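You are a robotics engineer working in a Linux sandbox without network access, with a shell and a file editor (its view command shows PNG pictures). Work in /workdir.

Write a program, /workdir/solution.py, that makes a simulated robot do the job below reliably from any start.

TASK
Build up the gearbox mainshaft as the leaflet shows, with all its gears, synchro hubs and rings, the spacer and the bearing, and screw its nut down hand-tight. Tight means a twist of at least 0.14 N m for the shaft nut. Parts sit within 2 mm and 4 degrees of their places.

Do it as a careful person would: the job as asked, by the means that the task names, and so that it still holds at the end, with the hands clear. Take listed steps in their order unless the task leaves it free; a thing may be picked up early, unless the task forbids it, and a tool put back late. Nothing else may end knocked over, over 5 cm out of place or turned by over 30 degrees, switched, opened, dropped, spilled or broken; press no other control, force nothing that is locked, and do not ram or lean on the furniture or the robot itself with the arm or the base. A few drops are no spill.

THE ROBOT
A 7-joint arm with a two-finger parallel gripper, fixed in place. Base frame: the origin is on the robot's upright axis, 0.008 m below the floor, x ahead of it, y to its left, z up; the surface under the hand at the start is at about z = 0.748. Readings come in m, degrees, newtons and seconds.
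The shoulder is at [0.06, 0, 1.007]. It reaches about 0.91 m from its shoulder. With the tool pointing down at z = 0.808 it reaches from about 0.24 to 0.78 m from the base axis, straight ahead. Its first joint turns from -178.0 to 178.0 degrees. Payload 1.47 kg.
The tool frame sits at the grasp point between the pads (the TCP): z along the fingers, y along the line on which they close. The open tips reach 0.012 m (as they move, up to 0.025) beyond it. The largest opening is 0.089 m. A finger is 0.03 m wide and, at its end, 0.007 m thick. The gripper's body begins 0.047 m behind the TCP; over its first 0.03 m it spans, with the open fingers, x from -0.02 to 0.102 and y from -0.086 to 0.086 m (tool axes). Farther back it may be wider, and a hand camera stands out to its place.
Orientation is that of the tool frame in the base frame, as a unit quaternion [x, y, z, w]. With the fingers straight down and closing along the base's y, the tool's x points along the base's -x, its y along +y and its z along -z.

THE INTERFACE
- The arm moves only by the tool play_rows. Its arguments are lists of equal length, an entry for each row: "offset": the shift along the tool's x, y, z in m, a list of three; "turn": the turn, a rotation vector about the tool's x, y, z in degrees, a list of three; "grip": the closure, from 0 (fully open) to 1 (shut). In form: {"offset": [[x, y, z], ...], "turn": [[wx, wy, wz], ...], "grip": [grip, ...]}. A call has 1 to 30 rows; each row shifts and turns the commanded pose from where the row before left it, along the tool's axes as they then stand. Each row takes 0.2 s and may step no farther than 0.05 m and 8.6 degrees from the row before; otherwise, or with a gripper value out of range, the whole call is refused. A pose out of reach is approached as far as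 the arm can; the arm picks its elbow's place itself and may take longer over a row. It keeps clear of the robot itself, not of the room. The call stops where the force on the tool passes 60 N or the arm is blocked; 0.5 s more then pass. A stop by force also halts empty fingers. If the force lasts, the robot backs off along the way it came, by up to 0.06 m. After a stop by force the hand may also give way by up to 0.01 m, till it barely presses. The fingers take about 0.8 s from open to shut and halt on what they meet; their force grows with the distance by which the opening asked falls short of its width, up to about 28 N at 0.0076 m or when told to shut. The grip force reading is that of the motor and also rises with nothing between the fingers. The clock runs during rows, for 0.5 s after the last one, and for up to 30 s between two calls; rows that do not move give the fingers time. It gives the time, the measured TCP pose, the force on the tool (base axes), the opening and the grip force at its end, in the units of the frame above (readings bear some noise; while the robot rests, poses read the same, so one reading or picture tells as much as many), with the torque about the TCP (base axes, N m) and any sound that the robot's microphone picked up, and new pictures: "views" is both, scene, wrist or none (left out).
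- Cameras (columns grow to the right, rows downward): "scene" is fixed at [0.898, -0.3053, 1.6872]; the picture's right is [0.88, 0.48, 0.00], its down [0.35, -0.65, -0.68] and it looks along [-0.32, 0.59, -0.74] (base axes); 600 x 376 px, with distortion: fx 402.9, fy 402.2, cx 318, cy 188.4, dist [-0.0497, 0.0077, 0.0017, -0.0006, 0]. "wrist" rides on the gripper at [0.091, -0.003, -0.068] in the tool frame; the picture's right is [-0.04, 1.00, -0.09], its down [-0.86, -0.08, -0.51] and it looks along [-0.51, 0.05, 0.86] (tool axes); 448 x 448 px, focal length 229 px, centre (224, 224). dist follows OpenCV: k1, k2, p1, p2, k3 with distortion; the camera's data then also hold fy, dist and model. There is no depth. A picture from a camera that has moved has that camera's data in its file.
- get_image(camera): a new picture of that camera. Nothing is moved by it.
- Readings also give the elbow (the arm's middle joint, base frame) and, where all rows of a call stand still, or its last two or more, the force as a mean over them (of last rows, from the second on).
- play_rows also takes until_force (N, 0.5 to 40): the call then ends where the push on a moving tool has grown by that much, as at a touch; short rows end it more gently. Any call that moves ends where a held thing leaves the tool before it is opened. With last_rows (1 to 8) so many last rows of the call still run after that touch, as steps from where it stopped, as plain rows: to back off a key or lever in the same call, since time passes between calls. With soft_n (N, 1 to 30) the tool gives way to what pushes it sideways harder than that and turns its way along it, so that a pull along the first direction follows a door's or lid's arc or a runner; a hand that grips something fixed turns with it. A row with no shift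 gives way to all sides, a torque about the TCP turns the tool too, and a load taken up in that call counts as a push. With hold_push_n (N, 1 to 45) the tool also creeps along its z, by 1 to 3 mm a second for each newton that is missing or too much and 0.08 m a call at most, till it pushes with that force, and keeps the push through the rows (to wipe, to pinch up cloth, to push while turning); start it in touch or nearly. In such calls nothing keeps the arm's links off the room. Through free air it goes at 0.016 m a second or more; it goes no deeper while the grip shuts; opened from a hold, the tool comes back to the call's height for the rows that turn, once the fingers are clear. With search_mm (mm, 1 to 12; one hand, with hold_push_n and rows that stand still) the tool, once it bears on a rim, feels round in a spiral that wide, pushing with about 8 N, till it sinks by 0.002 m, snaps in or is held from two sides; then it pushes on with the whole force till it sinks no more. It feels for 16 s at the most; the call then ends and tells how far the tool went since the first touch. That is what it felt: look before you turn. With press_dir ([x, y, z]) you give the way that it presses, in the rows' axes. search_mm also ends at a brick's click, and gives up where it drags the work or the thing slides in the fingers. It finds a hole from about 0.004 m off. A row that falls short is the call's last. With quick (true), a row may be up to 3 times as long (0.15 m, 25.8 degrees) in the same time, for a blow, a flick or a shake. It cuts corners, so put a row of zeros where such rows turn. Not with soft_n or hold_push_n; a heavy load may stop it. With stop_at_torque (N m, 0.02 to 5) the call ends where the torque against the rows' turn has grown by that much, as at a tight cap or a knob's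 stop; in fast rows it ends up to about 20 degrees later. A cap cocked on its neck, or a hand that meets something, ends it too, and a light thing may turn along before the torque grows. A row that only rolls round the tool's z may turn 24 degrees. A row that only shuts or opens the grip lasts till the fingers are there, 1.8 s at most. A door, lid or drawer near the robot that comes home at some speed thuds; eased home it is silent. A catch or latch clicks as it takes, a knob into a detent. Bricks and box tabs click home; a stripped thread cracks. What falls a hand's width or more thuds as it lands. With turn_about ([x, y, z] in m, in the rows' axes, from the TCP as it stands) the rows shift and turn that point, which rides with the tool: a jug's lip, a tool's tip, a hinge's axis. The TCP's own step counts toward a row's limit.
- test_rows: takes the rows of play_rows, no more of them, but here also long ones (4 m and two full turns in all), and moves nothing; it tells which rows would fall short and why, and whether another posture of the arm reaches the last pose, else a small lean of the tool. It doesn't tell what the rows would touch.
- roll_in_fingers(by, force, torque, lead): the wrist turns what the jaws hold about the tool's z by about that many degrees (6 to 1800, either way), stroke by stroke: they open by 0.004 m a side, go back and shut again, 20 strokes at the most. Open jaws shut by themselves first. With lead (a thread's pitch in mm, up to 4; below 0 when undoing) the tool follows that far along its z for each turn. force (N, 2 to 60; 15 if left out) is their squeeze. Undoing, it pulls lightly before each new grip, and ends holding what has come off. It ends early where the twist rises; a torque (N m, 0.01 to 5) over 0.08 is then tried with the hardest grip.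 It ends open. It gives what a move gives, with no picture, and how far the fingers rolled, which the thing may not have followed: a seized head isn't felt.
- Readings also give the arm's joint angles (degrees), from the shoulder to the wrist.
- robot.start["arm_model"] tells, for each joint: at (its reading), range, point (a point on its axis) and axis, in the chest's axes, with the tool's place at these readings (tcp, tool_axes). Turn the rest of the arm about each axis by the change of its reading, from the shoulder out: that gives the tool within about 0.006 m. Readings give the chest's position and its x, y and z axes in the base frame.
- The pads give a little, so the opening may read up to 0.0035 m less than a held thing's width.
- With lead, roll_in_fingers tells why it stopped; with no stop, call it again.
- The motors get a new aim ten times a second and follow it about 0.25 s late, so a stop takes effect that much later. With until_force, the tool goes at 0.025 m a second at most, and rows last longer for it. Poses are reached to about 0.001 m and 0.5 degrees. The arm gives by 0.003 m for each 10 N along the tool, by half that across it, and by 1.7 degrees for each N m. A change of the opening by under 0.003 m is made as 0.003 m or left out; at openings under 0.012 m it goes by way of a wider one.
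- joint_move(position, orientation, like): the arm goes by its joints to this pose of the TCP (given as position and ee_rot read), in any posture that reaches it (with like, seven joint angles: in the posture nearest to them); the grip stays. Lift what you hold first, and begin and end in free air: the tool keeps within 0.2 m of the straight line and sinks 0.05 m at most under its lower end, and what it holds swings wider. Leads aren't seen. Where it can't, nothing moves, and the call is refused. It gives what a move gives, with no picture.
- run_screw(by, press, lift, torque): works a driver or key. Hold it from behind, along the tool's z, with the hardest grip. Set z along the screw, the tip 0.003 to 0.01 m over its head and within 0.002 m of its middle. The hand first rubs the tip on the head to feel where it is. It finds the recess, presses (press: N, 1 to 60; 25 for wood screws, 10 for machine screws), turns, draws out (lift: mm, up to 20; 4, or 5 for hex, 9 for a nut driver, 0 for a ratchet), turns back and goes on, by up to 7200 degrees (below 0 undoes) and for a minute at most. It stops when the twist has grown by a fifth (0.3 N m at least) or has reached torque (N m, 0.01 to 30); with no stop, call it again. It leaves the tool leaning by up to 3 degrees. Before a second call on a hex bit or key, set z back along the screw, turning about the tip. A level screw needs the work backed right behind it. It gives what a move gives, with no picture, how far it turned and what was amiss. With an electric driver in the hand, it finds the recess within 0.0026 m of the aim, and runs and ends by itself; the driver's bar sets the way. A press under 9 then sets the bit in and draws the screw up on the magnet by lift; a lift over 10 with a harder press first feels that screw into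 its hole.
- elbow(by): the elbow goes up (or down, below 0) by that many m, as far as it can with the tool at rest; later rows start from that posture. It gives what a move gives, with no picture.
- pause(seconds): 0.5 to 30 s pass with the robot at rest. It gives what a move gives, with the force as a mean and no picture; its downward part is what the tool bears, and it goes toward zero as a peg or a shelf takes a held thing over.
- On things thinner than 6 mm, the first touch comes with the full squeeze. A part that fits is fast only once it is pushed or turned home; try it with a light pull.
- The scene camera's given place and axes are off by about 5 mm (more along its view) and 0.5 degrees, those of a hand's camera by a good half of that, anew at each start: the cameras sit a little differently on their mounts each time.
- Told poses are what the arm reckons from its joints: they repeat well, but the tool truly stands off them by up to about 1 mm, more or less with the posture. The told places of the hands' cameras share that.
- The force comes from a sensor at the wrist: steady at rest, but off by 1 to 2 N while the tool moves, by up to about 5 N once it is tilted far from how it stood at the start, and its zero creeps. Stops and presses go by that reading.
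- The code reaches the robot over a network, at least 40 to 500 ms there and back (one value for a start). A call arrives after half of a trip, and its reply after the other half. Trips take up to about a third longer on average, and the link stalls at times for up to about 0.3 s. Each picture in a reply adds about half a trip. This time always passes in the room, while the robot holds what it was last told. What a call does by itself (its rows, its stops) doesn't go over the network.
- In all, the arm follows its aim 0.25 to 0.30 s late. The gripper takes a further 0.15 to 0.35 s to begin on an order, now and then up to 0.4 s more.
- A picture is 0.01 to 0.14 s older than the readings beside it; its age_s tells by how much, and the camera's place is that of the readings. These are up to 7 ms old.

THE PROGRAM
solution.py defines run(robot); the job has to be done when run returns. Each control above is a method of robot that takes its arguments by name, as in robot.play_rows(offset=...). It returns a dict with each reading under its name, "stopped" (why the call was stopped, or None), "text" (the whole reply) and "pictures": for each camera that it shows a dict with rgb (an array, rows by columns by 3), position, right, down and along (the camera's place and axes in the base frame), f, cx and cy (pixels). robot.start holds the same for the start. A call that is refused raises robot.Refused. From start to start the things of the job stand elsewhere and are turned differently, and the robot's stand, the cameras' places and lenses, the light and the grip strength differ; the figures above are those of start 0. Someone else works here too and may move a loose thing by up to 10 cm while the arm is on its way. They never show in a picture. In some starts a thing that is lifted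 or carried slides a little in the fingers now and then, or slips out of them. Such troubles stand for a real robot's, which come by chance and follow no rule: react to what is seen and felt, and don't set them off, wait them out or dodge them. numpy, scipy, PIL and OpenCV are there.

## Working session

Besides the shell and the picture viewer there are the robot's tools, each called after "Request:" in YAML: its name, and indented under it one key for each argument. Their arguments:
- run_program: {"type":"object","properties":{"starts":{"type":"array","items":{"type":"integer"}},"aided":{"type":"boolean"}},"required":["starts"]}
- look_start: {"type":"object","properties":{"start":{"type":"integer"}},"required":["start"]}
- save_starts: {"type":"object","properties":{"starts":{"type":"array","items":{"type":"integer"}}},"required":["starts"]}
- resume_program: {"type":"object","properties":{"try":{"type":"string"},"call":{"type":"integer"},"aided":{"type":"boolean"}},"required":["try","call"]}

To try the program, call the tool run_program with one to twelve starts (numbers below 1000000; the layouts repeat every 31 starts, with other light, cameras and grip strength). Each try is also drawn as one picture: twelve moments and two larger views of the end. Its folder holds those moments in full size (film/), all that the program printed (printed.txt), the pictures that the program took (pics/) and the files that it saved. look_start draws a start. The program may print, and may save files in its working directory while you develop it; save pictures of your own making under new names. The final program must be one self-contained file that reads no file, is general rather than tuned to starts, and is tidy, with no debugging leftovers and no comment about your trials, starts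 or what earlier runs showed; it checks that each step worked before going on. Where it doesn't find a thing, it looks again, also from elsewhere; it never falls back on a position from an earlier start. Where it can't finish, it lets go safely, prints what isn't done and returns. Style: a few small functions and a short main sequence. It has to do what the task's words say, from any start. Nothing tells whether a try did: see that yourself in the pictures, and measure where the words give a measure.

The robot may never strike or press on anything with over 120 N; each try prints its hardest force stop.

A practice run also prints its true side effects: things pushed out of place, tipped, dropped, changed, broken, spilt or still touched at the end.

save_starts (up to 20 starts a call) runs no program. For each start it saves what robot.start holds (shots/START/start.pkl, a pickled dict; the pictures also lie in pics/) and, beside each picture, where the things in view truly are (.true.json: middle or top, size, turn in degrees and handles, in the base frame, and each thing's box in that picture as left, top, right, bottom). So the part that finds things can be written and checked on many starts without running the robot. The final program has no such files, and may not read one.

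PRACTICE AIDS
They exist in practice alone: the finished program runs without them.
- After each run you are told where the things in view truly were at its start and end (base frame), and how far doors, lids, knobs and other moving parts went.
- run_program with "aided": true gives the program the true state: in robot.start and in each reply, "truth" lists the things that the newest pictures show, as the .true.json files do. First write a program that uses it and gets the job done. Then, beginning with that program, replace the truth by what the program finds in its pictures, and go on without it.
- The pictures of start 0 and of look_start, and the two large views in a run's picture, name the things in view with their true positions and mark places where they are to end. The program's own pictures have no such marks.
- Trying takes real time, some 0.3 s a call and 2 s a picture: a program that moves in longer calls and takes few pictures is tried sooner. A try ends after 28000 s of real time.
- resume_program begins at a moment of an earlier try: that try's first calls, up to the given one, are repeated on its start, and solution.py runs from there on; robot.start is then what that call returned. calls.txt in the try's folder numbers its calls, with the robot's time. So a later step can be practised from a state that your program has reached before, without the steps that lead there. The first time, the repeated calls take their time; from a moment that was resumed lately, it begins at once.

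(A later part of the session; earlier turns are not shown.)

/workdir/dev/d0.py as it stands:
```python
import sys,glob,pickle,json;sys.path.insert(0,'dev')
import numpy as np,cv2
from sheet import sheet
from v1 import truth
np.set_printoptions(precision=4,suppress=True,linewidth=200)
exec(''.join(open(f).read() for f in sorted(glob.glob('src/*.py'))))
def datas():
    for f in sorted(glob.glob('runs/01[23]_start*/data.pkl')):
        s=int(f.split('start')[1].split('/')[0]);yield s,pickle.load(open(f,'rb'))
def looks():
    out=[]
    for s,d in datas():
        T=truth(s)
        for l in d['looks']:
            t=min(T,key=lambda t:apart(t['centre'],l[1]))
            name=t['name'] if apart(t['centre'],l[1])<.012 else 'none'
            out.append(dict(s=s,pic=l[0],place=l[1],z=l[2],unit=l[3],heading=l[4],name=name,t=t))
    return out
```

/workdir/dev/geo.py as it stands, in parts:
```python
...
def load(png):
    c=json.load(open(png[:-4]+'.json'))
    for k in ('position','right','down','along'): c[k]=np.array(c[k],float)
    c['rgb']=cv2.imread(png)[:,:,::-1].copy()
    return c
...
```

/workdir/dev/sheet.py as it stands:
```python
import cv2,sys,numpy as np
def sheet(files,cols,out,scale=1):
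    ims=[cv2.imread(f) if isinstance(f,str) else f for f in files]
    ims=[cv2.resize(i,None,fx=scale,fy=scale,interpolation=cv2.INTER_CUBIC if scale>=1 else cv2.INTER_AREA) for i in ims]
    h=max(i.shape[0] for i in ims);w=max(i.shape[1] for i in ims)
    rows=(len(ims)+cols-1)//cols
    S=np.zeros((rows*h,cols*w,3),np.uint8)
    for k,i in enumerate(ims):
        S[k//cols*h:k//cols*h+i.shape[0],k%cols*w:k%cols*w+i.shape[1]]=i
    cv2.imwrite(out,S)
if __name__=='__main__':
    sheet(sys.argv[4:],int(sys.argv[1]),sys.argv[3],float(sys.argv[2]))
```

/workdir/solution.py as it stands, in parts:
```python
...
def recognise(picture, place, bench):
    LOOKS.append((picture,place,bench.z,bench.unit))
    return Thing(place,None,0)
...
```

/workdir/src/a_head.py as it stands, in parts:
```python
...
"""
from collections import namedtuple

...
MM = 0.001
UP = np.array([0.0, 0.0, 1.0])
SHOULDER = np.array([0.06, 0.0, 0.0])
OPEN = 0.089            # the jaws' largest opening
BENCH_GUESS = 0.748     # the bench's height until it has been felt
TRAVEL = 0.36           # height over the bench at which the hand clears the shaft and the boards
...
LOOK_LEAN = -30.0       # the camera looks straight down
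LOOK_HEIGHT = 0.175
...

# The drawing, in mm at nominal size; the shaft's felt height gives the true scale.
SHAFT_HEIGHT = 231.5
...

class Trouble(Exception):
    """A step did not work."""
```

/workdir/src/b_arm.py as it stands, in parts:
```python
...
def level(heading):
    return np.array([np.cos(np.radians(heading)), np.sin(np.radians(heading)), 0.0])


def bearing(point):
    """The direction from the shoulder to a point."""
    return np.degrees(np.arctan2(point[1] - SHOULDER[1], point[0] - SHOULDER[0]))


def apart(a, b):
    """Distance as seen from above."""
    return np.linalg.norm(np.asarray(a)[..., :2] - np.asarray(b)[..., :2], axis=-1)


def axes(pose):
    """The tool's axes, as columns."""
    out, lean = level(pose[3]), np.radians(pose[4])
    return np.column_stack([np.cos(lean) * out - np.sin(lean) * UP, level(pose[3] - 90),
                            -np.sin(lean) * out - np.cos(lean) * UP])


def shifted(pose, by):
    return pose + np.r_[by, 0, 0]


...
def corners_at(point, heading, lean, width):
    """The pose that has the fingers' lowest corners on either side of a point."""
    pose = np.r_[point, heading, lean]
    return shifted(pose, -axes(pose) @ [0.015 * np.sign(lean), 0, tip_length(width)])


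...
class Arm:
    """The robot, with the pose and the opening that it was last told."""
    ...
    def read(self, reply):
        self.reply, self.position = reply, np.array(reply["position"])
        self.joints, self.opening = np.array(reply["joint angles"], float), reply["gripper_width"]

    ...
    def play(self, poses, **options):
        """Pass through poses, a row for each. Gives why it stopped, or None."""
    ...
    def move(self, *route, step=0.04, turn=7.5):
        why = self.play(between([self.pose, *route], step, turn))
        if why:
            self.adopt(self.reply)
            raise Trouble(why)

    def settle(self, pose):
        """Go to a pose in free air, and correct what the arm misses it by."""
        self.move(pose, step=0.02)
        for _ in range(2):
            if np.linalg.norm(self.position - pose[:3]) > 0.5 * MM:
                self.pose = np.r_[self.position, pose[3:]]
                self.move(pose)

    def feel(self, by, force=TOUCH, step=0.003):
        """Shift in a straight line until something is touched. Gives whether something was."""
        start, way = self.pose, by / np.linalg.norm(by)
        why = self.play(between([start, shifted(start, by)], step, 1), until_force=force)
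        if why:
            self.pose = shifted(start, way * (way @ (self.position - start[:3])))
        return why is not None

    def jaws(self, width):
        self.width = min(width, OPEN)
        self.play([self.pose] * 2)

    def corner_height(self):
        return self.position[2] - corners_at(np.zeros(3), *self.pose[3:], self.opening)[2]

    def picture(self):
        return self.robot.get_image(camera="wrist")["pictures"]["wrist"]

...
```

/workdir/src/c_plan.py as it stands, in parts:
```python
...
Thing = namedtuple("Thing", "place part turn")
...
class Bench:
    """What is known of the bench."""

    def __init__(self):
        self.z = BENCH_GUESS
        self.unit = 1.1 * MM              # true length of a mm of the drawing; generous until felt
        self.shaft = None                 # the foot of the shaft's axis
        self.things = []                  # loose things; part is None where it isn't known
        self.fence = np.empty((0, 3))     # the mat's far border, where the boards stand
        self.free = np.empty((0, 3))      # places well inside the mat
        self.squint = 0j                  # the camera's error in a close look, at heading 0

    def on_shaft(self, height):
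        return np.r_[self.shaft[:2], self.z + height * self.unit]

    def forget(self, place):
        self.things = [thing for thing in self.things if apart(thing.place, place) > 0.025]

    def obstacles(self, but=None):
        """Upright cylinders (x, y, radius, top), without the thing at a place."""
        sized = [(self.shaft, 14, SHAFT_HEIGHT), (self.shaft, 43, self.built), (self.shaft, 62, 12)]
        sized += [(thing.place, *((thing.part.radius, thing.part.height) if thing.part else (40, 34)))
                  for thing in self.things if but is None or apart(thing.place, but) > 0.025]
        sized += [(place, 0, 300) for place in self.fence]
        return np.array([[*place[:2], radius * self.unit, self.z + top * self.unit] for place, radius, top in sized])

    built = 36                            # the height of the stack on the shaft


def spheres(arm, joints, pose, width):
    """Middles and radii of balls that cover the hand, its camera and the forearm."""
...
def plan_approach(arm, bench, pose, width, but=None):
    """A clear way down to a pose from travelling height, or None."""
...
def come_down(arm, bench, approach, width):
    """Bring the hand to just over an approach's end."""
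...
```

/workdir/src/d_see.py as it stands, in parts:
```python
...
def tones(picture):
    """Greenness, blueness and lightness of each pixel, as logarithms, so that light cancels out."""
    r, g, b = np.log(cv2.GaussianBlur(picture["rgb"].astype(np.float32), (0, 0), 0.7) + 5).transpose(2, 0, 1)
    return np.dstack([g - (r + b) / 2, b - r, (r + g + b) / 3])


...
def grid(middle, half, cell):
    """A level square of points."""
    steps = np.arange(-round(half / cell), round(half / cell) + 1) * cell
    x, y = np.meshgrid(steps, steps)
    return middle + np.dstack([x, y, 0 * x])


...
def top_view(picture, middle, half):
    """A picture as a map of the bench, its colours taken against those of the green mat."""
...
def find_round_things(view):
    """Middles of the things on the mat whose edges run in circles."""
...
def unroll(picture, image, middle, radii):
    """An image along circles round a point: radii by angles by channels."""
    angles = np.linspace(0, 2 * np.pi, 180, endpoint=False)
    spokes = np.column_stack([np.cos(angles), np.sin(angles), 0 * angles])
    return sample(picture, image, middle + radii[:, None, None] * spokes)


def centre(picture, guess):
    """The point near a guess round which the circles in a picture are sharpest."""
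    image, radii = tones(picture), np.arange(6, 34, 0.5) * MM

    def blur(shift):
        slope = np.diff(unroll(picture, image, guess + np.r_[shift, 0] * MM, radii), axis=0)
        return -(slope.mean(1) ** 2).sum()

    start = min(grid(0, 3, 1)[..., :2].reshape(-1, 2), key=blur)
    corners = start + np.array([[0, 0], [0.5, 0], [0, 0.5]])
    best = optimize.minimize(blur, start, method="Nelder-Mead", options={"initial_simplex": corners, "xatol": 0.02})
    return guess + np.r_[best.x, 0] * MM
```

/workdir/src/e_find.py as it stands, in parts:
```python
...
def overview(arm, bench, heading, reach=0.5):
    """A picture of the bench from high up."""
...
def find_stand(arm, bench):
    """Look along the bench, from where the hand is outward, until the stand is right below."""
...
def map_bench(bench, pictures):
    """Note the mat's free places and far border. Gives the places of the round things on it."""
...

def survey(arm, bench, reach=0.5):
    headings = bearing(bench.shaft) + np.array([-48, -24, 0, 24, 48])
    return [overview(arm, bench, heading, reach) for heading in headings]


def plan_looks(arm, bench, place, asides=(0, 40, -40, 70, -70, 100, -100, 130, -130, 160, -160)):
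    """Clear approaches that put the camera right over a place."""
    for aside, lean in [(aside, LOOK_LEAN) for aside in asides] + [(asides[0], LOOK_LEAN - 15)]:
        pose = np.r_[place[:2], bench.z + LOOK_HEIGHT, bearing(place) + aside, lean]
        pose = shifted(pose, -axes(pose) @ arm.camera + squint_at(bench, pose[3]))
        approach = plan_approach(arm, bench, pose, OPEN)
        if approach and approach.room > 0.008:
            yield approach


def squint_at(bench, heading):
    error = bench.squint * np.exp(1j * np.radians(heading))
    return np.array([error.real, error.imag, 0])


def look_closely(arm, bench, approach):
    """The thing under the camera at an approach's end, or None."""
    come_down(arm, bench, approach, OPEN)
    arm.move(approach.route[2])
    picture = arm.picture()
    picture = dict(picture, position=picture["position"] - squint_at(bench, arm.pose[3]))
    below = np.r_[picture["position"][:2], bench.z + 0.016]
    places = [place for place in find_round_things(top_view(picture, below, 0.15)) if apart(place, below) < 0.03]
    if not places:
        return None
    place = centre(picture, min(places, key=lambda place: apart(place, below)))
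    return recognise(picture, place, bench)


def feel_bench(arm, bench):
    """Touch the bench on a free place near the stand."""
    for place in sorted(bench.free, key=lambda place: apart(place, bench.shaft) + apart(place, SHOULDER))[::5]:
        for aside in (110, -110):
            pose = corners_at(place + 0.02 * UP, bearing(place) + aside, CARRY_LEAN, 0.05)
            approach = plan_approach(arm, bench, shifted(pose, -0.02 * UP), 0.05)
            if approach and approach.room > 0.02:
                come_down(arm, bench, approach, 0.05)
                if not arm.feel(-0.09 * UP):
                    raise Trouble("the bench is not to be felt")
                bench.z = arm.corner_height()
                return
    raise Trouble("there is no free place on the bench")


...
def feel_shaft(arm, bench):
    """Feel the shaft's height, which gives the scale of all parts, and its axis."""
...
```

View /workdir/dev/s1.png

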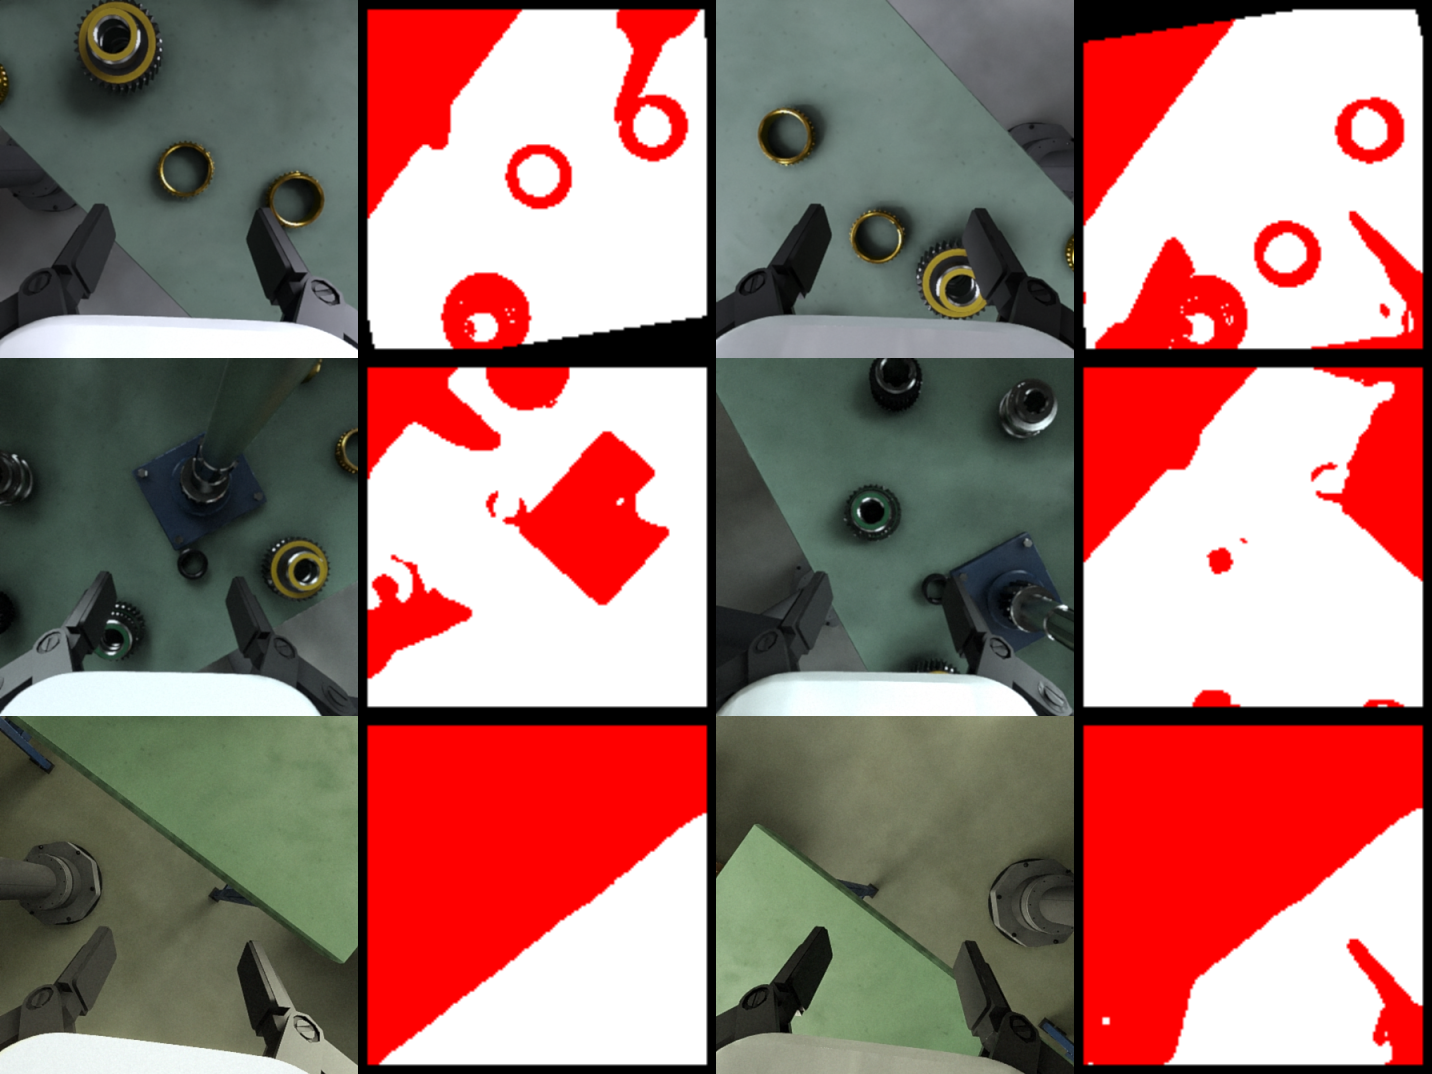

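```bash
cd /workdir && python3 - <<'EOF'
import re
s=open('src/a_head.py').read()
i=s.index('# The drawing');j=s.index('class Trouble')
s=s[:i]+'''# Greenness, blueness and lightness against the mat.
TONES = {"hole": (-0.1, 0, -2.1), "black": (-0.15, 0, -1.6), "dark": (-0.1, 0, -0.8), "steel": (-0.15, 0, -0.4),
         "shade": (0, 0, -0.6), "red": (-0.6, -1.1, -0.4), "yellow": (0.25, -1.5, 0.1), "green": (0.3, 0.3, -0.4),
         "blue": (-0.25, 1, -0.4), "brass": (0.1, -1.1, -0.55), "orange": (-0.3, -1.3, -0.4)}

# The drawing, in mm at nominal size; the shaft's felt height gives the true scale. The jaws take a
# part by the diameter "hold", with their corners "hold_at" over its underside. "bands" is how it
# looks from above, from the middle out to each radius.
SHAFT_HEIGHT = 231.5
Part = namedtuple("Part", "name radius height hold hold_at lean bands")
RED = Part("red gear", 42, 26, 44, 19, 42, {15.5: "hole", 18.5: "steel", 21: "red", 23.5: "steel", 30: "dark",
                                            37: "red", 41: "steel"})
YELLOW = Part("yellow gear", 37, 34, 74, 9, 45, {13.5: "hole", 16: "steel", 22.5: "yellow", 27.5: "dark",
                                                 34: "yellow", 38: "dark"})
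GREEN = Part("green gear", 33.5, 25, 67, 1, 42, {12.5: "hole", 15.5: "steel", 21: "green", 23.5: "steel", 32: "dark"})
BLUE = Part("blue gear", 29.5, 25, 59, 9, 42, {9.5: "hole", 19.5: "steel", 26: "blue", 30: "dark"})
BLACK = Part("black hub", 30, 22, 60, 3, 43, {14.5: "hole", 23: "steel", 28.5: "black"})
SILVER = Part("silver hub", 30, 22, 60, 3, 42, {12: "hole", 30: "steel"})
RING = Part("synchro ring", 27.5, 10, 54, 0, 42, {19: "shade", 25.5: "brass"})
SPACER = Part("spacer collar", 19, 10, 38, 0, 42, {6: "dark", 17.5: "black"})
BEARING = Part("ball bearing", 23.5, 14, 47, 0, 42, {9.5: "hole", 13: "steel", 19: "orange", 24: "steel"})
NUT = Part("shaft nut", 15.5, 14, 27, 2, 0, {7: "hole", 14: "brass"})
PARTS = [RED, YELLOW, GREEN, BLUE, BLACK, SILVER, RING, SPACER, BEARING, NUT]
# The leaflet's order, with the height of each part's underside over the bench.
STACK = [(RED, 36), (RING, 55), (BLACK, 62), (RING, 80), (YELLOW, 84), (SPACER, 118), (GREEN, 128),
         (RING, 146), (SILVER, 153), (RING, 171), (BLUE, 175), (BEARING, 200), (NUT, 214)]


'''+s[j:]
open('src/a_head.py','w').write(s)
s=open('src/d_see.py').read()
s=s.replace("start = min(grid(0, 3, 1)","start = min(grid(0, 6, 1)")
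s=s.rstrip('\n')+'''


def likeness(part, radii):
    """The tones that a part shows at some radii, with its shadow on the mat."""
    edges = list(part.bands)
    bands = np.array([TONES[name] for name in part.bands.values()] + [(0, 0, -0.4)])
    fading = np.exp(-np.maximum(radii - edges[-1], 0) / 10)
    return ndimage.gaussian_filter1d(bands[np.searchsorted(edges, radii)] * fading[:, None], 2, axis=0)


def misfits(picture, place, unit):
    radii = np.arange(2, 50, 0.5)
    profile = np.median(unroll(picture, tones(picture), place, radii * unit), axis=1)
    profile -= profile[-8:].mean(0)
    return [min(((profile - shown) ** 2 @ [2, 1, 1]).sum() / (shown ** 2 @ [2, 1, 1]).sum()
                for shown in (likeness(part, radii * zoom) for zoom in (0.96, 1, 1.04))) for part in PARTS]


'''
open('src/d_see.py','w').write(s)
EOF
cat > dev/d5.py <<'EOF'
exec(open('dev/d0.py').read())
L=looks()
key={'red':0,'yel':1,'gre':2,'blu':3,'bla':4,'sil':5,'syn':6,'spa':7,'bal':8,'sha':9}
res={}
for l in L:
    p=l['pic'];below=np.r_[p['position'][:2],l['z']+.016]
    g=min(find_round_things(top_view(p,below,.15)),key=lambda q:apart(q,below))
    c=centre(p,g)
    if apart(c,l['place'])>.0003 or apart(c,g)>.003: print('moved',l['s'],l['name'],c-l['place'],c-g,c-below)
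    l['c']=c
    m=np.array(misfits(p,c,l['unit']));k=key[l['name'][:3]];o=np.delete(m,k)
    res.setdefault(l['name'],[]).append((m[k],o.min(),o.min()/m[k]))
for n,r in res.items():
    r=np.array(r);print(n,'own %.3f..%.3f other min %.3f ratio min %.1f'%(r[:,0].min(),r[:,0].max(),r[:,1].min(),r[:,2].min()))
for s,d in datas():
    M=[l for l in L if l['s']==s]
    z=lambda l:complex(*l['c'][:2])*1000;e=lambda l:np.exp(1j*np.radians(l['heading']))
    A=np.array([[e(l),1] for l in M]);b=np.array([z(l)-complex(*l['t']['centre'][:2])*1000 for l in M]);x=np.linalg.lstsq(A,b,rcond=None)[0]
    print(s,np.round(x,2),[(a['name'][:6],np.round((z(a)-z(b))/(e(a)-e(b))-x[0],2)) for a,b in zip(M,M[1:]) if a['t'] is b['t']])
    for l,r in zip(M,b-A@x): l['r']=abs(r)
for n in res: print(n,np.round(np.sort([l['r'] for l in L if l['name']==n])[::-1][:12],1))
cams=[]
for s in range(80):
    st=pickle.load(open(f'shots/{s}/start.pkl','rb'));R=Rotation.from_quat(st['ee_rot']).as_matrix();w=st['pictures']['wrist']
    cams.append(np.r_[R.T@(np.array(w['position'])-st['position']),R.T@w['along']])
print(np.min(cams,0),np.max(cams,0))
EOF
python3 dev/d5.py
```

```text
moved 7 synchro ring [0. 0. 0.] [0.0034 0.0026 0.    ] [0.0034 0.0066 0.    ]
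moved 7 synchro ring [0. 0. 0.] [-0.0002  0.0031  0.    ] [-0.0022  0.0011  0.    ]
moved 1 spacer collar [0.003  0.0029 0.    ] [0.0035 0.0044 0.    ] [-0.0005  0.0024  0.    ]
moved 1 synchro ring [0. 0. 0.] [0.0038 0.0025 0.    ] [0.0058 0.0025 0.    ]
moved 10 red ringed gear [0. 0. 0.] [-0.0051  0.0015  0.    ] [ 0.0009 -0.0025  0.    ]
moved 11 synchro ring [0. 0. 0.] [0.0021 0.0026 0.    ] [0.0021 0.0006 0.    ]
moved 11 synchro ring [0. 0. 0.] [0.0022 0.0026 0.    ] [0.0022 0.0006 0.    ]
moved 2 red ringed gear [0. 0. 0.] [-0.0038  0.0002  0.    ] [-0.0038 -0.0038  0.    ]
moved 2 silver synchro hub [0. 0. 0.] [-0.0031  0.0011  0.    ] [-0.0271 -0.0089  0.    ]
moved 2 black synchro hub [0. 0. 0.] [0.0031 0.0009 0.    ] [-0.0029  0.0009  0.    ]
moved 3 synchro ring [0. 0. 0.] [0.0028 0.0019 0.    ] [ 0.0028 -0.0021  0.    ]
moved 3 synchro ring [0. 0. 0.] [0.0029 0.0033 0.    ] [-0.0011 -0.0027  0.    ]
moved 3 synchro ring [0. 0. 0.] [0.0024 0.0019 0.    ] [ 0.0024 -0.0021  0.    ]
moved 5 spacer collar [0. 0. 0.] [0.0023 0.0027 0.    ] [-0.0017  0.0007  0.    ]
moved 6 synchro ring [0. 0. 0.] [0.0034 0.0019 0.    ] [-0.0046 -0.0001  0.    ]
moved 6 synchro ring [0. 0. 0.] [0.0017 0.0026 0.    ] [-0.0043 -0.0014  0.    ]
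moved 8 synchro ring [0. 0. 0.] [0.0034 0.0021 0.    ] [-0.0006  0.0021  0.    ]
moved 9 black synchro hub [0. 0. 0.] [-0.0034  0.0045  0.    ] [ 0.0006 -0.0055  0.    ]
synchro ring own 0.084..0.452 other min 0.414 ratio min 2.2
silver synchro hub own 0.020..0.096 other min 0.074 ratio min 1.4
yellow ringed gear own 0.047..0.122 other min 0.293 ratio min 3.1
spacer collar own 0.022..0.053 other min 0.245 ratio min 5.4
ball bearing own 0.032..0.098 other min 0.274 ratio min 4.2
blue ringed gear own 0.025..0.207 other min 0.198 ratio min 1.4
shaft nut own 0.019..0.076 other min 0.310 ratio min 4.7
red ringed gear own 0.034..0.118 other min 0.234 ratio min 3.1
green ringed gear own 0.022..0.124 other min 0.086 ratio min 1.3
black synchro hub own 0.012..0.084 other min 0.127 ratio min 3.8
7 [-0.86-2.23j -0.23-0.01j] [('spacer', np.complex128(-0.05+0.27j))]
1 [-0.22-2.87j  0.06-0.38j] [('blue r', np.complex128(-0.04+0.19j)), ('synchr', np.complex128(-0.28+0.18j))]
10 [-0.27-2.38j -0.84-0.49j] [('green ', np.complex128(-0.19+0.16j)), ('synchr', np.complex128(-0.2+0.23j))]
11 [-1.72-2.19j -0.19+0.29j] [('ball b', np.complex128(0.19+0.08j)), ('silver', np.complex128(0.02+0.11j))]
2 [3.85-0.77j 0.16-0.89j] [('red ri', np.complex128(0.23+0.54j)), ('silver', np.complex128(0.14+0.19j))]
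3 [-0.91+0.89j  0.11+0.52j] [('yellow', np.complex128(0.03-0.23j))]
4 [2.66-4.25j 0.9 -0.07j] [('red ri', np.complex128(-0.26+0.24j)), ('green ', np.complex128(-0.31+0.39j))]
5 [-1.34-3.01j -0.38+0.35j] [('synchr', np.complex128(-0.16+0.41j))]
6 [-0.86-1.07j -0.7 +0.32j] [('silver', np.complex128(0.21-0.02j)), ('red ri', np.complex128(0.16-0.17j))]
8 [-2.06-4.2j   0.1 -0.33j] [('green ', np.complex128(-0.14+0.03j)), ('synchr', np.complex128(-0.03+0.09j))]
9 [ 1.53-0.77j -0.41+0.36j] [('yellow', np.complex128(0.07-0.03j))]
synchro ring [2.  1.1 1.  1.  1.  0.9 0.9 0.8 0.8 0.8 0.8 0.8]
silver synchro hub [0.9 0.9 0.8 0.8 0.6 0.6 0.4 0.4 0.4 0.4 0.3 0.2]
yellow ringed gear [1.  0.8 0.8 0.7 0.7 0.6 0.5 0.5 0.4 0.4 0.3 0.3]
spacer collar [1.6 0.9 0.8 0.7 0.6 0.6 0.6 0.5 0.5 0.4 0.3 0.2]
ball bearing [0.8 0.8 0.7 0.7 0.4 0.4 0.3 0.3 0.3 0.3 0.2]
blue ringed gear [1.1 1.  0.7 0.7 0.6 0.3 0.3 0.2 0.2 0.2 0.2 0.1]
shaft nut [0.6 0.6 0.5 0.5 0.4 0.4 0.4 0.4 0.3 0.3 0.2]
red ringed gear [1.3 0.9 0.9 0.8 0.4 0.4 0.3 0.3 0.3 0.3 0.3 0.2]
green ringed gear [0.6 0.5 0.5 0.5 0.5 0.5 0.4 0.4 0.3 0.3 0.3 0.2]
black synchro hub [0.8 0.8 0.7 0.7 0.7 0.5 0.3 0.2]
[ 0.0835 -0.005  -0.0705 -0.5879 -0.0724  0.8089] [ 0.096   0.0069 -0.0629 -0.4435  0.067   0.8963]
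```

```bash
cd /workdir && cat > dev/d6.py <<'EOF'
exec(open('dev/d0.py').read())
L=looks()
key={'red':0,'yel':1,'gre':2,'blu':3,'bla':4,'sil':5,'syn':6,'spa':7,'bal':8,'sha':9}
radii=np.arange(2,50,.5)
for l in L:
    P=np.median(unroll(l['pic'],tones(l['pic']),centre(l['pic'],l['place']),radii*l['unit']),axis=1);l['P']=P-P[-8:].mean(0);l['k']=key[l['name'][:3]]
# material means
acc={}
for l in L:
    part=PARTS[l['k']];e=[0]+list(part.bands)
    for a,b in zip(e,e[1:]):
        m=(radii>a+.9)&(radii<b-.9)
        if m.any(): acc.setdefault((part.bands[b],part.name,b),[]).append(l['P'][m].mean(0))
for k in sorted(acc): print(k,np.round(np.mean(acc[k],0),2),np.round(np.std(acc[k],0),2))
S=np.array([[likeness(p,radii*z) for z in (.96,1,1.04)] for p in PARTS])
pickle.dump([(l['k'],l['P'],l['s']) for l in L],open('dev/prof.pkl','wb'))
for w in ([2,1,1],[4,2,1],[8,3,1],[6,4,1],[12,4,1]):
  for mode in ('sse','corr'):
    r={};own={}
    for l in L:
        if mode=='sse': m=((l['P']-S)**2@w).mean(-1).min(1)
        else:
            a=l['P']-l['P'].mean(0);b=S-S.mean(2,keepdims=True)
            m=(1-((a*b)@w).sum(-1)/np.sqrt(((a*a)@w).sum()*((b*b)@w).sum(-1))).min(1)
        r.setdefault(l['k'],[]).append(np.delete(m,l['k']).min()/m[l['k']]);own.setdefault(l['k'],[]).append(m[l['k']])
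    print(w,mode,[round(float(min(r[k])),1) for k in range(10)],'own max %.3f'%max(map(max,own.values())))
EOF
python3 dev/d6.py
```

```text
('black', 'black hub', 28.5) [-0.16  0.01 -1.62] [0.05 0.02 0.18]
('black', 'spacer collar', 17.5) [-0.08 -0.   -1.46] [0.03 0.03 0.1 ]
('blue', 'blue gear', 26) [-0.25  0.97 -0.38] [0.07 0.11 0.11]
('brass', 'shaft nut', 14) [ 0.11 -0.88 -0.44] [0.06 0.1  0.11]
('brass', 'synchro ring', 25.5) [ 0.06 -0.86 -0.7 ] [0.06 0.09 0.14]
('dark', 'blue gear', 30) [-0.12  0.04 -0.63] [0.05 0.06 0.13]
('dark', 'green gear', 32) [-0.06 -0.02 -0.92] [0.04 0.03 0.15]
('dark', 'red gear', 30) [-0.17 -0.09 -0.78] [0.03 0.03 0.18]
('dark', 'spacer collar', 6) [-0.01 -0.   -1.  ] [0.01 0.03 0.11]
('dark', 'yellow gear', 27.5) [-0.12 -0.24 -0.76] [0.04 0.1  0.15]
('dark', 'yellow gear', 38) [-0.06 -0.2  -0.57] [0.03 0.11 0.13]
('green', 'green gear', 21) [ 0.32  0.2  -0.48] [0.08 0.1  0.11]
('hole', 'ball bearing', 9.5) [-0.12 -0.   -2.15] [0.07 0.05 0.22]
('hole', 'black hub', 14.5) [-0.11  0.   -2.12] [0.07 0.07 0.25]
('hole', 'blue gear', 9.5) [-0.14  0.01 -2.41] [0.07 0.07 0.28]
('hole', 'green gear', 12.5) [-0.12 -0.02 -2.37] [0.07 0.06 0.28]
('hole', 'red gear', 15.5) [-0.11 -0.01 -2.04] [0.05 0.04 0.2 ]
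('hole', 'shaft nut', 7) [-0.16 -0.04 -2.29] [0.07 0.11 0.22]
('hole', 'silver hub', 12) [-0.13  0.   -2.2 ] [0.07 0.05 0.14]
('hole', 'yellow gear', 13.5) [-0.13  0.   -2.23] [0.07 0.06 0.23]
('orange', 'ball bearing', 19) [-0.31 -1.26 -0.52] [0.12 0.23 0.11]
('red', 'red gear', 21) [-0.47 -0.82 -0.11] [0.06 0.22 0.2 ]
('red', 'red gear', 37) [-0.64 -1.21 -0.46] [0.15 0.27 0.15]
('shade', 'synchro ring', 19) [ 0.   -0.   -0.48] [0.01 0.01 0.13]
('steel', 'ball bearing', 13) [-0.17 -0.09 -0.22] [0.04 0.05 0.19]
('steel', 'ball bearing', 24) [-0.12 -0.08 -0.35] [0.04 0.04 0.16]
('steel', 'black hub', 23) [-0.16 -0.04 -0.62] [0.04 0.03 0.2 ]
('steel', 'blue gear', 19.5) [-0.16 -0.04 -0.62] [0.04 0.03 0.2 ]
('steel', 'green gear', 15.5) [-0.13 -0.05 -0.29] [0.04 0.03 0.27]
('steel', 'green gear', 23.5) [-0.1  -0.04 -0.38] [0.04 0.04 0.17]
('steel', 'red gear', 18.5) [-0.18 -0.1  -0.02] [0.05 0.08 0.2 ]
('steel', 'red gear', 23.5) [-0.18 -0.16 -0.05] [0.04 0.06 0.25]
('steel', 'red gear', 41) [-0.1  -0.08 -0.48] [0.04 0.04 0.14]
('steel', 'silver hub', 30) [-0.15 -0.06 -0.49] [0.04 0.04 0.13]
('steel', 'yellow gear', 16) [-0.13 -0.16 -0.16] [0.03 0.1  0.21]
('yellow', 'yellow gear', 22.5) [ 0.27 -1.32  0.19] [0.13 0.24 0.11]
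('yellow', 'yellow gear', 34) [ 0.3  -1.43  0.02] [0.13 0.24 0.11]
[2, 1, 1] sse [2.3, 2.6, 1.2, 1.7, 3.3, 1.6, 4.7, 7.6, 4.3, 6.1] own max 0.210
[2, 1, 1] corr [3.5, 3.2, 2.0, 3.7, 5.9, 1.9, 3.0, 5.7, 4.4, 6.8] own max 0.234
[4, 2, 1] sse [3.1, 3.4, 1.3, 2.2, 3.6, 2.1, 5.0, 7.1, 4.7, 6.9] own max 0.344
[4, 2, 1] corr [3.7, 4.3, 2.1, 4.6, 5.5, 2.5, 4.0, 5.0, 5.6, 7.0] own max 0.178
[8, 3, 1] sse [3.3, 3.9, 1.6, 2.7, 2.8, 2.1, 4.6, 5.8, 4.5, 5.5] own max 0.531
[8, 3, 1] corr [3.7, 5.4, 2.3, 5.1, 4.7, 2.3, 5.1, 4.2, 5.6, 6.3] own max 0.153
[6, 4, 1] sse [2.9, 3.5, 1.3, 3.2, 3.0, 2.0, 4.2, 6.3, 4.9, 5.7] own max 0.612
[6, 4, 1] corr [4.0, 5.4, 1.9, 5.9, 4.8, 2.3, 6.0, 4.5, 6.5, 7.4] own max 0.135
[12, 4, 1] sse [3.4, 3.7, 1.6, 3.1, 2.3, 1.9, 4.4, 5.0, 4.4, 4.8] own max 0.721
[12, 4, 1] corr [3.7, 6.4, 2.5, 5.6, 3.9, 2.1, 5.9, 3.7, 5.7, 6.0] own max 0.138
```

```bash
cd /workdir && python3 - <<'EOF'
s=open('src/a_head.py').read()
s=s.replace('GREEN = Part("green gear", 33.5, 25, 67, 1, 42,','GREEN = Part("green gear", 33.5, 25, 67, 0, 41,')
s=s.replace('"hole": (-0.1, 0, -2.1)','"hole": (-0.1, 0, -2.2)').replace('"green": (0.3, 0.3, -0.4)','"green": (0.35, 0.2, -0.5)')
s=s.replace('"shade": (0, 0, -0.6)','"shade": (0, 0, -0.5)').replace('"brass": (0.1, -1.1, -0.55)','"brass": (0.1, -1, -0.6)')
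open('src/a_head.py','w').write(s)

s=open('src/b_arm.py').read()
s=s.replace('''        return self.robot.get_image(camera="wrist")["pictures"]["wrist"]''','''        self.play([self.pose] * 2, views="wrist")
        return self.reply["pictures"]["wrist"]''')
open('src/b_arm.py','w').write(s)

s=open('src/c_plan.py').read()
s=s.replace('''

    built = 36                            # the height of the stack on the shaft
''','\n')
s=s.replace('''        self.things = [] ''','''        self.built = STACK[0][1]          # the height of the stack on the shaft
        self.things = [] ''')
open('src/c_plan.py','w').write(s)

s=open('src/d_see.py').read()
s=s[:s.index('def misfits')]+'''def recognise(picture, place, unit):
    """The thing at a place, told by its bands. Its turn is the direction of a nut's corners."""
    radii = np.arange(2, 50, 0.5)
    circles = unroll(picture, tones(picture), place, radii * unit)

    def pattern(profile):
        weighted = (profile - profile.mean(0)) * [3, 1.7, 1]
        return weighted.ravel() / np.linalg.norm(weighted)

    seen = pattern(np.median(circles, axis=1))
    match = [max(seen @ pattern(likeness(part, radii * zoom)) for zoom in (0.96, 1, 1.04)) for part in PARTS]
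    brass = -circles[np.abs(radii - 14) <= 1.5, :, 1].mean(0)
    turn = -np.angle(np.fft.fft(brass)[6], deg=True) / 6
    return Thing(place, PARTS[np.argmax(match)] if max(match) > 0.7 else None, turn)


'''
open('src/d_see.py','w').write(s)

s=open('src/e_find.py').read()
i=s.index('def survey');j=s.index('def feel_bench')
s=s[:i]+'''def survey(arm, bench, reach=0.5):
    """Look over the whole bench. Things that are not where they were count as unknown again."""
    headings = bearing(bench.shaft) + np.array([-48, -24, 0, 24, 48])
    places = map_bench(bench, [overview(arm, bench, heading, reach) for heading in headings])
    kept = [thing for thing in bench.things if thing.part and any(apart(thing.place, place) < 0.02 for place in places)]
    bench.things = kept + [Thing(place, None, 0) for place in places
                           if all(apart(thing.place, place) > 0.03 for thing in kept)]


def squint_at(bench, heading):
    error = bench.squint * np.exp(1j * np.radians(heading))
    return np.array([error.real, error.imag, 0])


def plan_look(arm, bench, place, asides=(0, 40, -40, 70, -70, 100, -100, 130, -130, 160, -160)):
    """A clear approach that puts the camera right over a place, or None."""
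    for aside, lean in [(aside, LOOK_LEAN) for aside in asides] + [(asides[0], LOOK_LEAN - 15)]:
        pose = np.r_[place[:2], bench.z + LOOK_HEIGHT, bearing(place) + aside, lean]
        pose = shifted(pose, -axes(pose) @ arm.camera + squint_at(bench, pose[3]))
        approach = plan_approach(arm, bench, pose, OPEN)
        if approach and approach.room > 0.008:
            return approach
    return None


def look_closely(arm, bench, approach):
    """The thing under the camera at an approach's end, or None."""
    come_down(arm, bench, approach, OPEN)
    arm.move(approach.route[2])
    picture = arm.picture()
    picture = dict(picture, position=picture["position"] - squint_at(bench, arm.pose[3]))
    below = np.r_[picture["position"][:2], bench.z + 0.016]
    place = min(find_round_things(top_view(picture, below, 0.15)), key=lambda place: apart(place, below), default=None)
    if place is None or apart(place, below) > 0.045 or apart(place, bench.shaft) < 0.04:
        return None
    return recognise(picture, centre(picture, place), bench.unit)


def inspect(arm, bench, place, within):
    """Look at what lies near a place until the camera is over it within a distance, and note it."""
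    for _ in range(3):
        approach = plan_look(arm, bench, place)
        if approach is None:
            return None
        thing = look_closely(arm, bench, approach)
        bench.forget(place)
        if thing is None:
            return None
        bench.forget(thing.place)
        bench.things.append(thing)
        if apart(thing.place, place) < within:
            return thing
        place = thing.place
    return None


def measure_squint(arm, bench):
    """See one part with the hand turned two ways: the difference gives the camera's error."""
    for thing in sorted(bench.things, key=lambda thing: abs(apart(thing.place, SHOULDER) - 0.45)):
        approaches = [plan_look(arm, bench, thing.place, (90 * side, 60 * side, 120 * side)) for side in (1, -1)]
        sights = [look_closely(arm, bench, approach) for approach in approaches if all(approaches)]
        if sights and all(sight and sight.part for sight in sights) and apart(sights[0].place, sights[1].place) < 0.02:
            turns = [np.exp(1j * np.radians(approach.route[2][3])) for approach in approaches]
            bench.squint = (sights[0].place - sights[1].place) @ [1, 1j, 0] / (turns[0] - turns[1])
            return
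    raise Trouble("no part can be seen from two sides")


def name_things(arm, bench):
    for place in sorted((thing.place for thing in bench.things if not thing.part), key=bearing):
        inspect(arm, bench, place, 0.012)


def locate(arm, bench, part):
    """Where exactly a part lies now. If it isn't where it was, look for it all over, from other places."""
    for reach in (None, 0.56, 0.42, 0.5):
        if reach:
            survey(arm, bench, reach)
            name_things(arm, bench)
        places = [thing.place for thing in bench.things if thing.part is part]
        thing = places and inspect(arm, bench, min(places, key=lambda place: apart(place, SHOULDER)), 0.003)
        if thing and thing.part is part:
            return thing
        if reach:
            bench.things = [thing._replace(part=None) for thing in bench.things]
    raise Trouble(f"the {part.name} is not to be found")


'''+s[j:]
open('src/e_find.py','w').write(s)
EOF
cat > src/f_fit.py <<'EOF'
# ---------------------------------------------------------------- fitting the parts

def plan_grip(arm, bench, thing, lean):
    """The best approach for taking a thing with the hand leaning so, or None."""
    part, outward = thing.part, bearing(thing.place)
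    width, point = part.hold * bench.unit + SPARE, np.r_[thing.place[:2], bench.z + part.hold_at * bench.unit]
    asides = (thing.turn - outward) % 60 + np.arange(-180, 180, 60) if part is NUT else range(-165, 166, 15)
    approaches = [plan_approach(arm, bench, corners_at(point, outward + aside, lean, width), width, but=point)
                  for aside in asides]
    return max(filter(None, approaches), key=comfort, default=None)


def holds(arm, bench, part):
    return -0.0035 < arm.opening - part.hold * bench.unit < 0.002


def grip(arm, bench, part, corners):
    """Shut the jaws on a part, so that their corners end on either side of a point."""
    arm.settle(corners_at(corners, *arm.pose[3:], part.hold * bench.unit))
    arm.jaws(0)
    if not holds(arm, bench, part):
        raise Trouble(f"the jaws missed the {part.name}")


def pick(arm, bench, thing, approach):
    part = thing.part
    come_down(arm, bench, approach, part.hold * bench.unit + SPARE)
    arm.settle(approach.route[1])
    arm.feel(-0.0515 * UP)
    log('pick', part.name, 'r %.2f aside %.0f room %.0f corner %.1f' % (apart(thing.place, SHOULDER), arm.pose[3] - bearing(thing.place), approach.room / MM, (arm.corner_height() - bench.z) / bench.unit - part.hold_at), arm.reply['stopped'])
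    if arm.corner_height() > bench.z + (part.hold_at + 3) * bench.unit:
        raise Trouble(f"the fingers met something over the {part.name}")
    grip(arm, bench, part, np.r_[thing.place[:2], arm.corner_height() + 0.5 * MM])
    log('  width %.1f' % (arm.opening / bench.unit))
    bench.forget(thing.place)
    arm.move(approach.route[1], step=0.012)
    arm.move(approach.route[0])


def carry_to_shaft(arm, bench, part):
    side = 1 if (arm.pose[3] - bearing(arm.pose)) % 360 < 180 else -1
    over = corners_at(bench.on_shaft(SHAFT_HEIGHT + part.hold_at + 8), bearing(bench.shaft) + 120 * side, part.lean, arm.opening)
    arm.move(shifted(over, (arm.pose[2] - over[2]) * UP))
    arm.settle(over)


def slide_down(arm, bench, part, seat):
    """Lead the held part down the shaft."""
    def over_seat():
        return arm.corner_height() - bench.on_shaft(seat + part.hold_at)[2]

    turn, last = 5, np.inf
    shifts = iter([1, -2, 3, -4, 5, -6, 3] + [0] * 30)
    for _ in range(20):
        arm.feel(-(over_seat() + 0.004) * UP, force=7)
        height = over_seat()
        log('  stop %.1f heading %.1f w %.1f' % (height / bench.unit, arm.pose[3], arm.opening / bench.unit), np.array(arm.reply['contact_force']), np.array(arm.reply['ft_torque']))
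        if not holds(arm, bench, part):
            raise Trouble(f"the {part.name} left the jaws")
        if height < 0.003:
            return
        lifted = shifted(arm.pose, 0.003 * UP)
        if part in (BLACK, SILVER) and height < 0.027:
            turn *= -0.6 if height > last + 0.4 * MM else 1
            arm.move(lifted, corners_at(bench.on_shaft(seat + part.hold_at) + (height + 0.003) * UP, arm.pose[3] + turn, part.lean, arm.opening))
        else:
            arm.move(lifted, shifted(lifted, next(shifts) * MM * level(arm.pose[3])))
        last = height
    raise Trouble(f"the {part.name} does not go down")


def feel_top(arm, bench, part, seat):
    """Let go of a part on the shaft, and press on its top. Gives the top's height."""
    arm.jaws(part.hold * bench.unit + SPARE)
    width = min(part.hold - 6, 38) * bench.unit
    arm.move(corners_at(np.r_[bench.shaft[:2], arm.corner_height() + (part.height - part.hold_at) * bench.unit + 0.008], *arm.pose[3:], width))
    arm.jaws(width)
    arm.feel(-0.04 * UP, force=5)
    return (arm.corner_height() - bench.z) / bench.unit


def fit(arm, bench, part, seat):
    thing = locate(arm, bench, part)
    approach = plan_grip(arm, bench, thing, part.lean)
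    if approach is None:
        raise Trouble(f"the hand cannot get at the {part.name}")
    pick(arm, bench, thing, approach)
    carry_to_shaft(arm, bench, part)
    slide_down(arm, bench, part, seat)
    bench.built = feel_top(arm, bench, part, seat)
    log('  top off by %.1f' % (bench.built - seat - part.height))
    arm.move(shifted(arm.pose, (bench.z + TRAVEL - arm.pose[2]) * UP))


EOF
cat > dev/t_one.py <<'EOF'
def log(*a): print(*a)
def run(robot):
    import pickle
    np.set_printoptions(precision=3,suppress=True,linewidth=200)
    arm,bench=Arm(robot),Bench()
    try:
        find_stand(arm,bench);survey(arm,bench)
        feel_bench(arm,bench);feel_shaft(arm,bench)
        measure_squint(arm,bench);name_things(arm,bench)
        print(bench.z,bench.unit,bench.shaft,bench.squint,[t.part and t.part.name for t in bench.things])
        for part,seat in STACK[:-1]:
            fit(arm,bench,part,seat)
    finally:
        pickle.dump(bench.__dict__|{'things':[(t.place,t.part and t.part.name,t.turn) for t in bench.things]},open('bench.pkl','wb'))
EOF
cat src/*.py dev/t_one.py > solution.py && python3 -c "import solution"
```

```text
(no output)
```

Request:
run_program:
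  starts: [0,5]

```text
start 0: the program crashed; ended at 235 s after 119 calls; force stops 0; side effects: none; picture: runs/014_start0/film.png
truly, at the start (base frame, m): red ringed gear middle [0.276, 0.409, 0.761], turned -134.0 degrees; synchro ring middle [0.387, 0.649, 0.753], turned -159.0 degrees; black synchro hub middle [0.437, 0.289, 0.759], turned 135.0 degrees; synchro ring middle [0.532, 0.538, 0.753], turned -141.0 degrees; yellow ringed gear middle [0.765, 0.219, 0.765], turned 155.0 degrees; spacer collar middle [0.195, 0.513, 0.753], turned 33.0 degrees; green ringed gear middle [0.517, 0.294, 0.76], turned -20.0 degrees; synchro ring middle [0.648, 0.202, 0.753], turned -4.0 degrees; silver synchro hub middle [0.322, 0.568, 0.759], turned 26.0 degrees; synchro ring middle [0.643, 0.286, 0.753], turned -95.0 degrees; blue ringed gear middle [0.689, 0.378, 0.76], turned 116.0 degrees; ball bearing middle [0.779, 0.083, 0.755], turned -86.0 degrees; shaft nut middle [0.379, 0.465, 0.755], turned 83.0 degrees
truly, at the end (base frame, m): red ringed gear middle [0.276, 0.409, 0.761], turned -134.0 degrees; synchro ring middle [0.387, 0.649, 0.753], turned -159.0 degrees; black synchro hub middle [0.437, 0.289, 0.759], turned 135.0 degrees; synchro ring middle [0.532, 0.538, 0.753], turned -141.0 degrees; yellow ringed gear middle [0.765, 0.219, 0.765], turned 155.0 degrees; spacer collar middle [0.195, 0.513, 0.753], turned 33.0 degrees; green ringed gear middle [0.517, 0.294, 0.76], turned -20.0 degrees; synchro ring middle [0.648, 0.202, 0.753], turned -4.0 degrees; silver synchro hub middle [0.322, 0.568, 0.759], turned 26.0 degrees; synchro ring middle [0.643, 0.286, 0.753], turned -95.0 degrees; blue ringed gear middle [0.689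, 0.378, 0.76], turned 116.0 degrees; ball bearing middle [0.779, 0.083, 0.755], turned -86.0 degrees; shaft nut middle [0.379, 0.465, 0.755], turned 83.0 degrees
0.7479088408142294 0.0009930503636534369 [0.477 0.413 0.748] (-0.00041836365430527814+0.0002994812388046225j) ['ball bearing', 'yellow gear', 'synchro ring', 'synchro ring', 'blue gear', 'green gear', 'black hub', 'synchro ring', 'shaft nut', 'red gear', 'synchro ring', 'silver hub', 'spacer collar']
Traceback (most recent call last):
  File "solution.py", line 743, in run
    fit(arm,bench,part,seat)
    ~~~^^^^^^^^^^^^^^^^^^^^^
  File "solution.py", line 721, in fit
    approach = plan_grip(arm, bench, thing, part.lean)
  File "solution.py", line 643, in plan_grip
    width, point = part.hold * bench.unit + SPARE, np.r_[thing.place[:2], bench.z + part.hold_at * bench.unit]
                                            ^^^^^
NameError: name 'SPARE' is not defined. Did you mean: 'SPACER'?

start 5: the program crashed; ended at 238 s after 119 calls; force stops 0; side effects: none; picture: runs/014_start5/film.png
truly, at the start (base frame, m): red ringed gear middle [0.467, 0.516, 0.763], turned -4.0 degrees; synchro ring middle [0.591, 0.075, 0.755], turned -102.0 degrees; black synchro hub middle [0.468, 0.17, 0.761], turned 164.0 degrees; synchro ring middle [0.544, 0.419, 0.755], turned -153.0 degrees; yellow ringed gear middle [0.634, 0.181, 0.767], turned -170.0 degrees; spacer collar middle [0.461, 0.347, 0.755], turned -57.0 degrees; green ringed gear middle [0.329, 0.319, 0.762], turned -48.0 degrees; synchro ring middle [0.09, 0.693, 0.755], turned 12.0 degrees; silver synchro hub middle [0.076, 0.56, 0.761], turned 97.0 degrees; synchro ring middle [0.415, 0.239, 0.755], turned -82.0 degrees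; blue ringed gear middle [0.533, 0.294, 0.762], turned -122.0 degrees; ball bearing middle [-0.062, 0.64, 0.757], turned 142.0 degrees; shaft nut middle [0.162, 0.484, 0.757], turned 63.0 degrees
truly, at the end (base frame, m): red ringed gear middle [0.467, 0.516, 0.763], turned -4.0 degrees; synchro ring middle [0.591, 0.075, 0.755], turned -102.0 degrees; synchro ring middle [0.544, 0.419, 0.755], turned -153.0 degrees; yellow ringed gear middle [0.634, 0.181, 0.767], turned -170.0 degrees; spacer collar middle [0.461, 0.347, 0.755], turned -57.0 degrees; green ringed gear middle [0.277, 0.361, 0.762], turned -52.0 degrees; synchro ring middle [0.09, 0.693, 0.755], turned 12.0 degrees; silver synchro hub middle [0.076, 0.56, 0.761], turned 97.0 degrees; synchro ring middle [0.415, 0.239, 0.755], turned -82.0 degrees; blue ringed gear middle [0.533, 0.294, 0.762], turned -122.0 degrees; ball bearing middle [-0.062, 0.64, 0.757], turned 142.0 degrees; shaft nut middle [0.162, 0.484, 0.757], turned 63.0 degrees; mainshaft chart middle [0.754, 0.586, 0.882], turned -49.0 degrees; leaflet middle [0.396, 0.915, 0.884], turned -28.0 degrees
0.7497216394195569 0.0010331678642783722 [0.328 0.459 0.75 ] (-0.0013373207743511838-0.003018229733792794j) ['synchro ring', 'yellow gear', 'black hub', 'blue gear', 'synchro ring', 'synchro ring', 'spacer collar', 'red gear', 'shaft nut', 'synchro ring', 'silver hub', 'ball bearing']
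Traceback (most recent call last):
  File "solution.py", line 743, in run
    fit(arm,bench,part,seat)
    ~~~^^^^^^^^^^^^^^^^^^^^^
  File "solution.py", line 721, in fit
    approach = plan_grip(arm, bench, thing, part.lean)
  File "solution.py", line 643, in plan_grip
    width, point = part.hold * bench.unit + SPARE, np.r_[thing.place[:2], bench.z + part.hold_at * bench.unit]
                                            ^^^^^
NameError: name 'SPARE' is not defined. Did you mean: 'SPACER'?
```

```bash
cd /workdir && python3 - <<'EOF'
s=open('src/a_head.py').read()
s=s.replace('''BENCH_GUESS =''','''SPARE = 0.009           # how much wider than a part they open
BENCH_GUESS =''')
open('src/a_head.py','w').write(s)
s=open('src/c_plan.py').read()
s=s.replace('''        self.built = STACK[0][1]          # the height of the stack on the shaft
''','''        self.to_do = list(STACK)          # the parts that are not on the shaft yet
''').replace("(self.shaft, 43, self.built)","(self.shaft, 43, self.to_do[0][1] + 7)")
s=s.replace('''    def obstacles(self''','''    def missing(self):
        """The names of the parts that are still needed and have no known place."""
        known = Counter(thing.part.name for thing in self.things if thing.part)
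        return list(Counter(part.name for part, _ in self.to_do) - known)

    def obstacles(self''')
open('src/c_plan.py','w').write(s)
s=open('src/a_head.py').read().replace("import namedtuple","import Counter, namedtuple");open('src/a_head.py','w').write(s)
s=open('src/e_find.py').read()
i=s.index('def name_things');j=s.index('def feel_bench')
s=s[:i]+'''def take_stock(arm, bench):
    """Find a place for each part that is still needed, looking again from other places for the missing."""
    for round_, reach in enumerate((None, 0.56, 0.42, 0.5, 0.6)):
        if round_ == 3:
            bench.things = []
        if reach:
            survey(arm, bench, reach)
        for place in sorted((thing.place for thing in bench.things if not thing.part), key=bearing):
            inspect(arm, bench, place, 0.012)
        if not bench.missing():
            return
    raise Trouble("not to be found: " + ", ".join(bench.missing()))


def locate(arm, bench, part):
    """Where exactly a part lies now."""
    for _ in range(4):
        if bench.missing():
            take_stock(arm, bench)
        places = [thing.place for thing in bench.things if thing.part is part]
        thing = inspect(arm, bench, min(places, key=lambda place: apart(place, SHOULDER)), 0.003)
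        if thing and thing.part is part:
            return thing
    raise Trouble(f"the {part.name} is not to be seen well")


'''+s[j:]
open('src/e_find.py','w').write(s)
EOF
cat > dev/lint.py <<'EOF'
import ast,builtins,sys,symtable
src=open('solution.py').read();top=symtable.symtable(src,'s','exec')
defined={s.get_name() for s in top.get_symbols() if s.is_assigned() or s.is_imported() or s.is_namespace()}|set(dir(builtins));used=set()
def walk(t):
    for s in t.get_symbols():
        if s.is_global() and s.is_referenced():
            used.add(s.get_name())
            if s.get_name() not in defined: print('UNDEFINED',s.get_name(),'in',t.get_name())
    for c in t.get_children(): walk(c)
walk(top);print('unused:',defined-used-set(dir(builtins))-{'run'},'lines',src.count('\n'),'long',[i+1 for i,l in enumerate(src.split('\n')) if len(l)>120 and 'log(' not in l])
EOF
cat src/*.py dev/t_one.py > solution.py && python3 dev/lint.py
```

```text
UNDEFINED name_things in run
unused: set() lines 757 long [691, 714, 725, 757]
```

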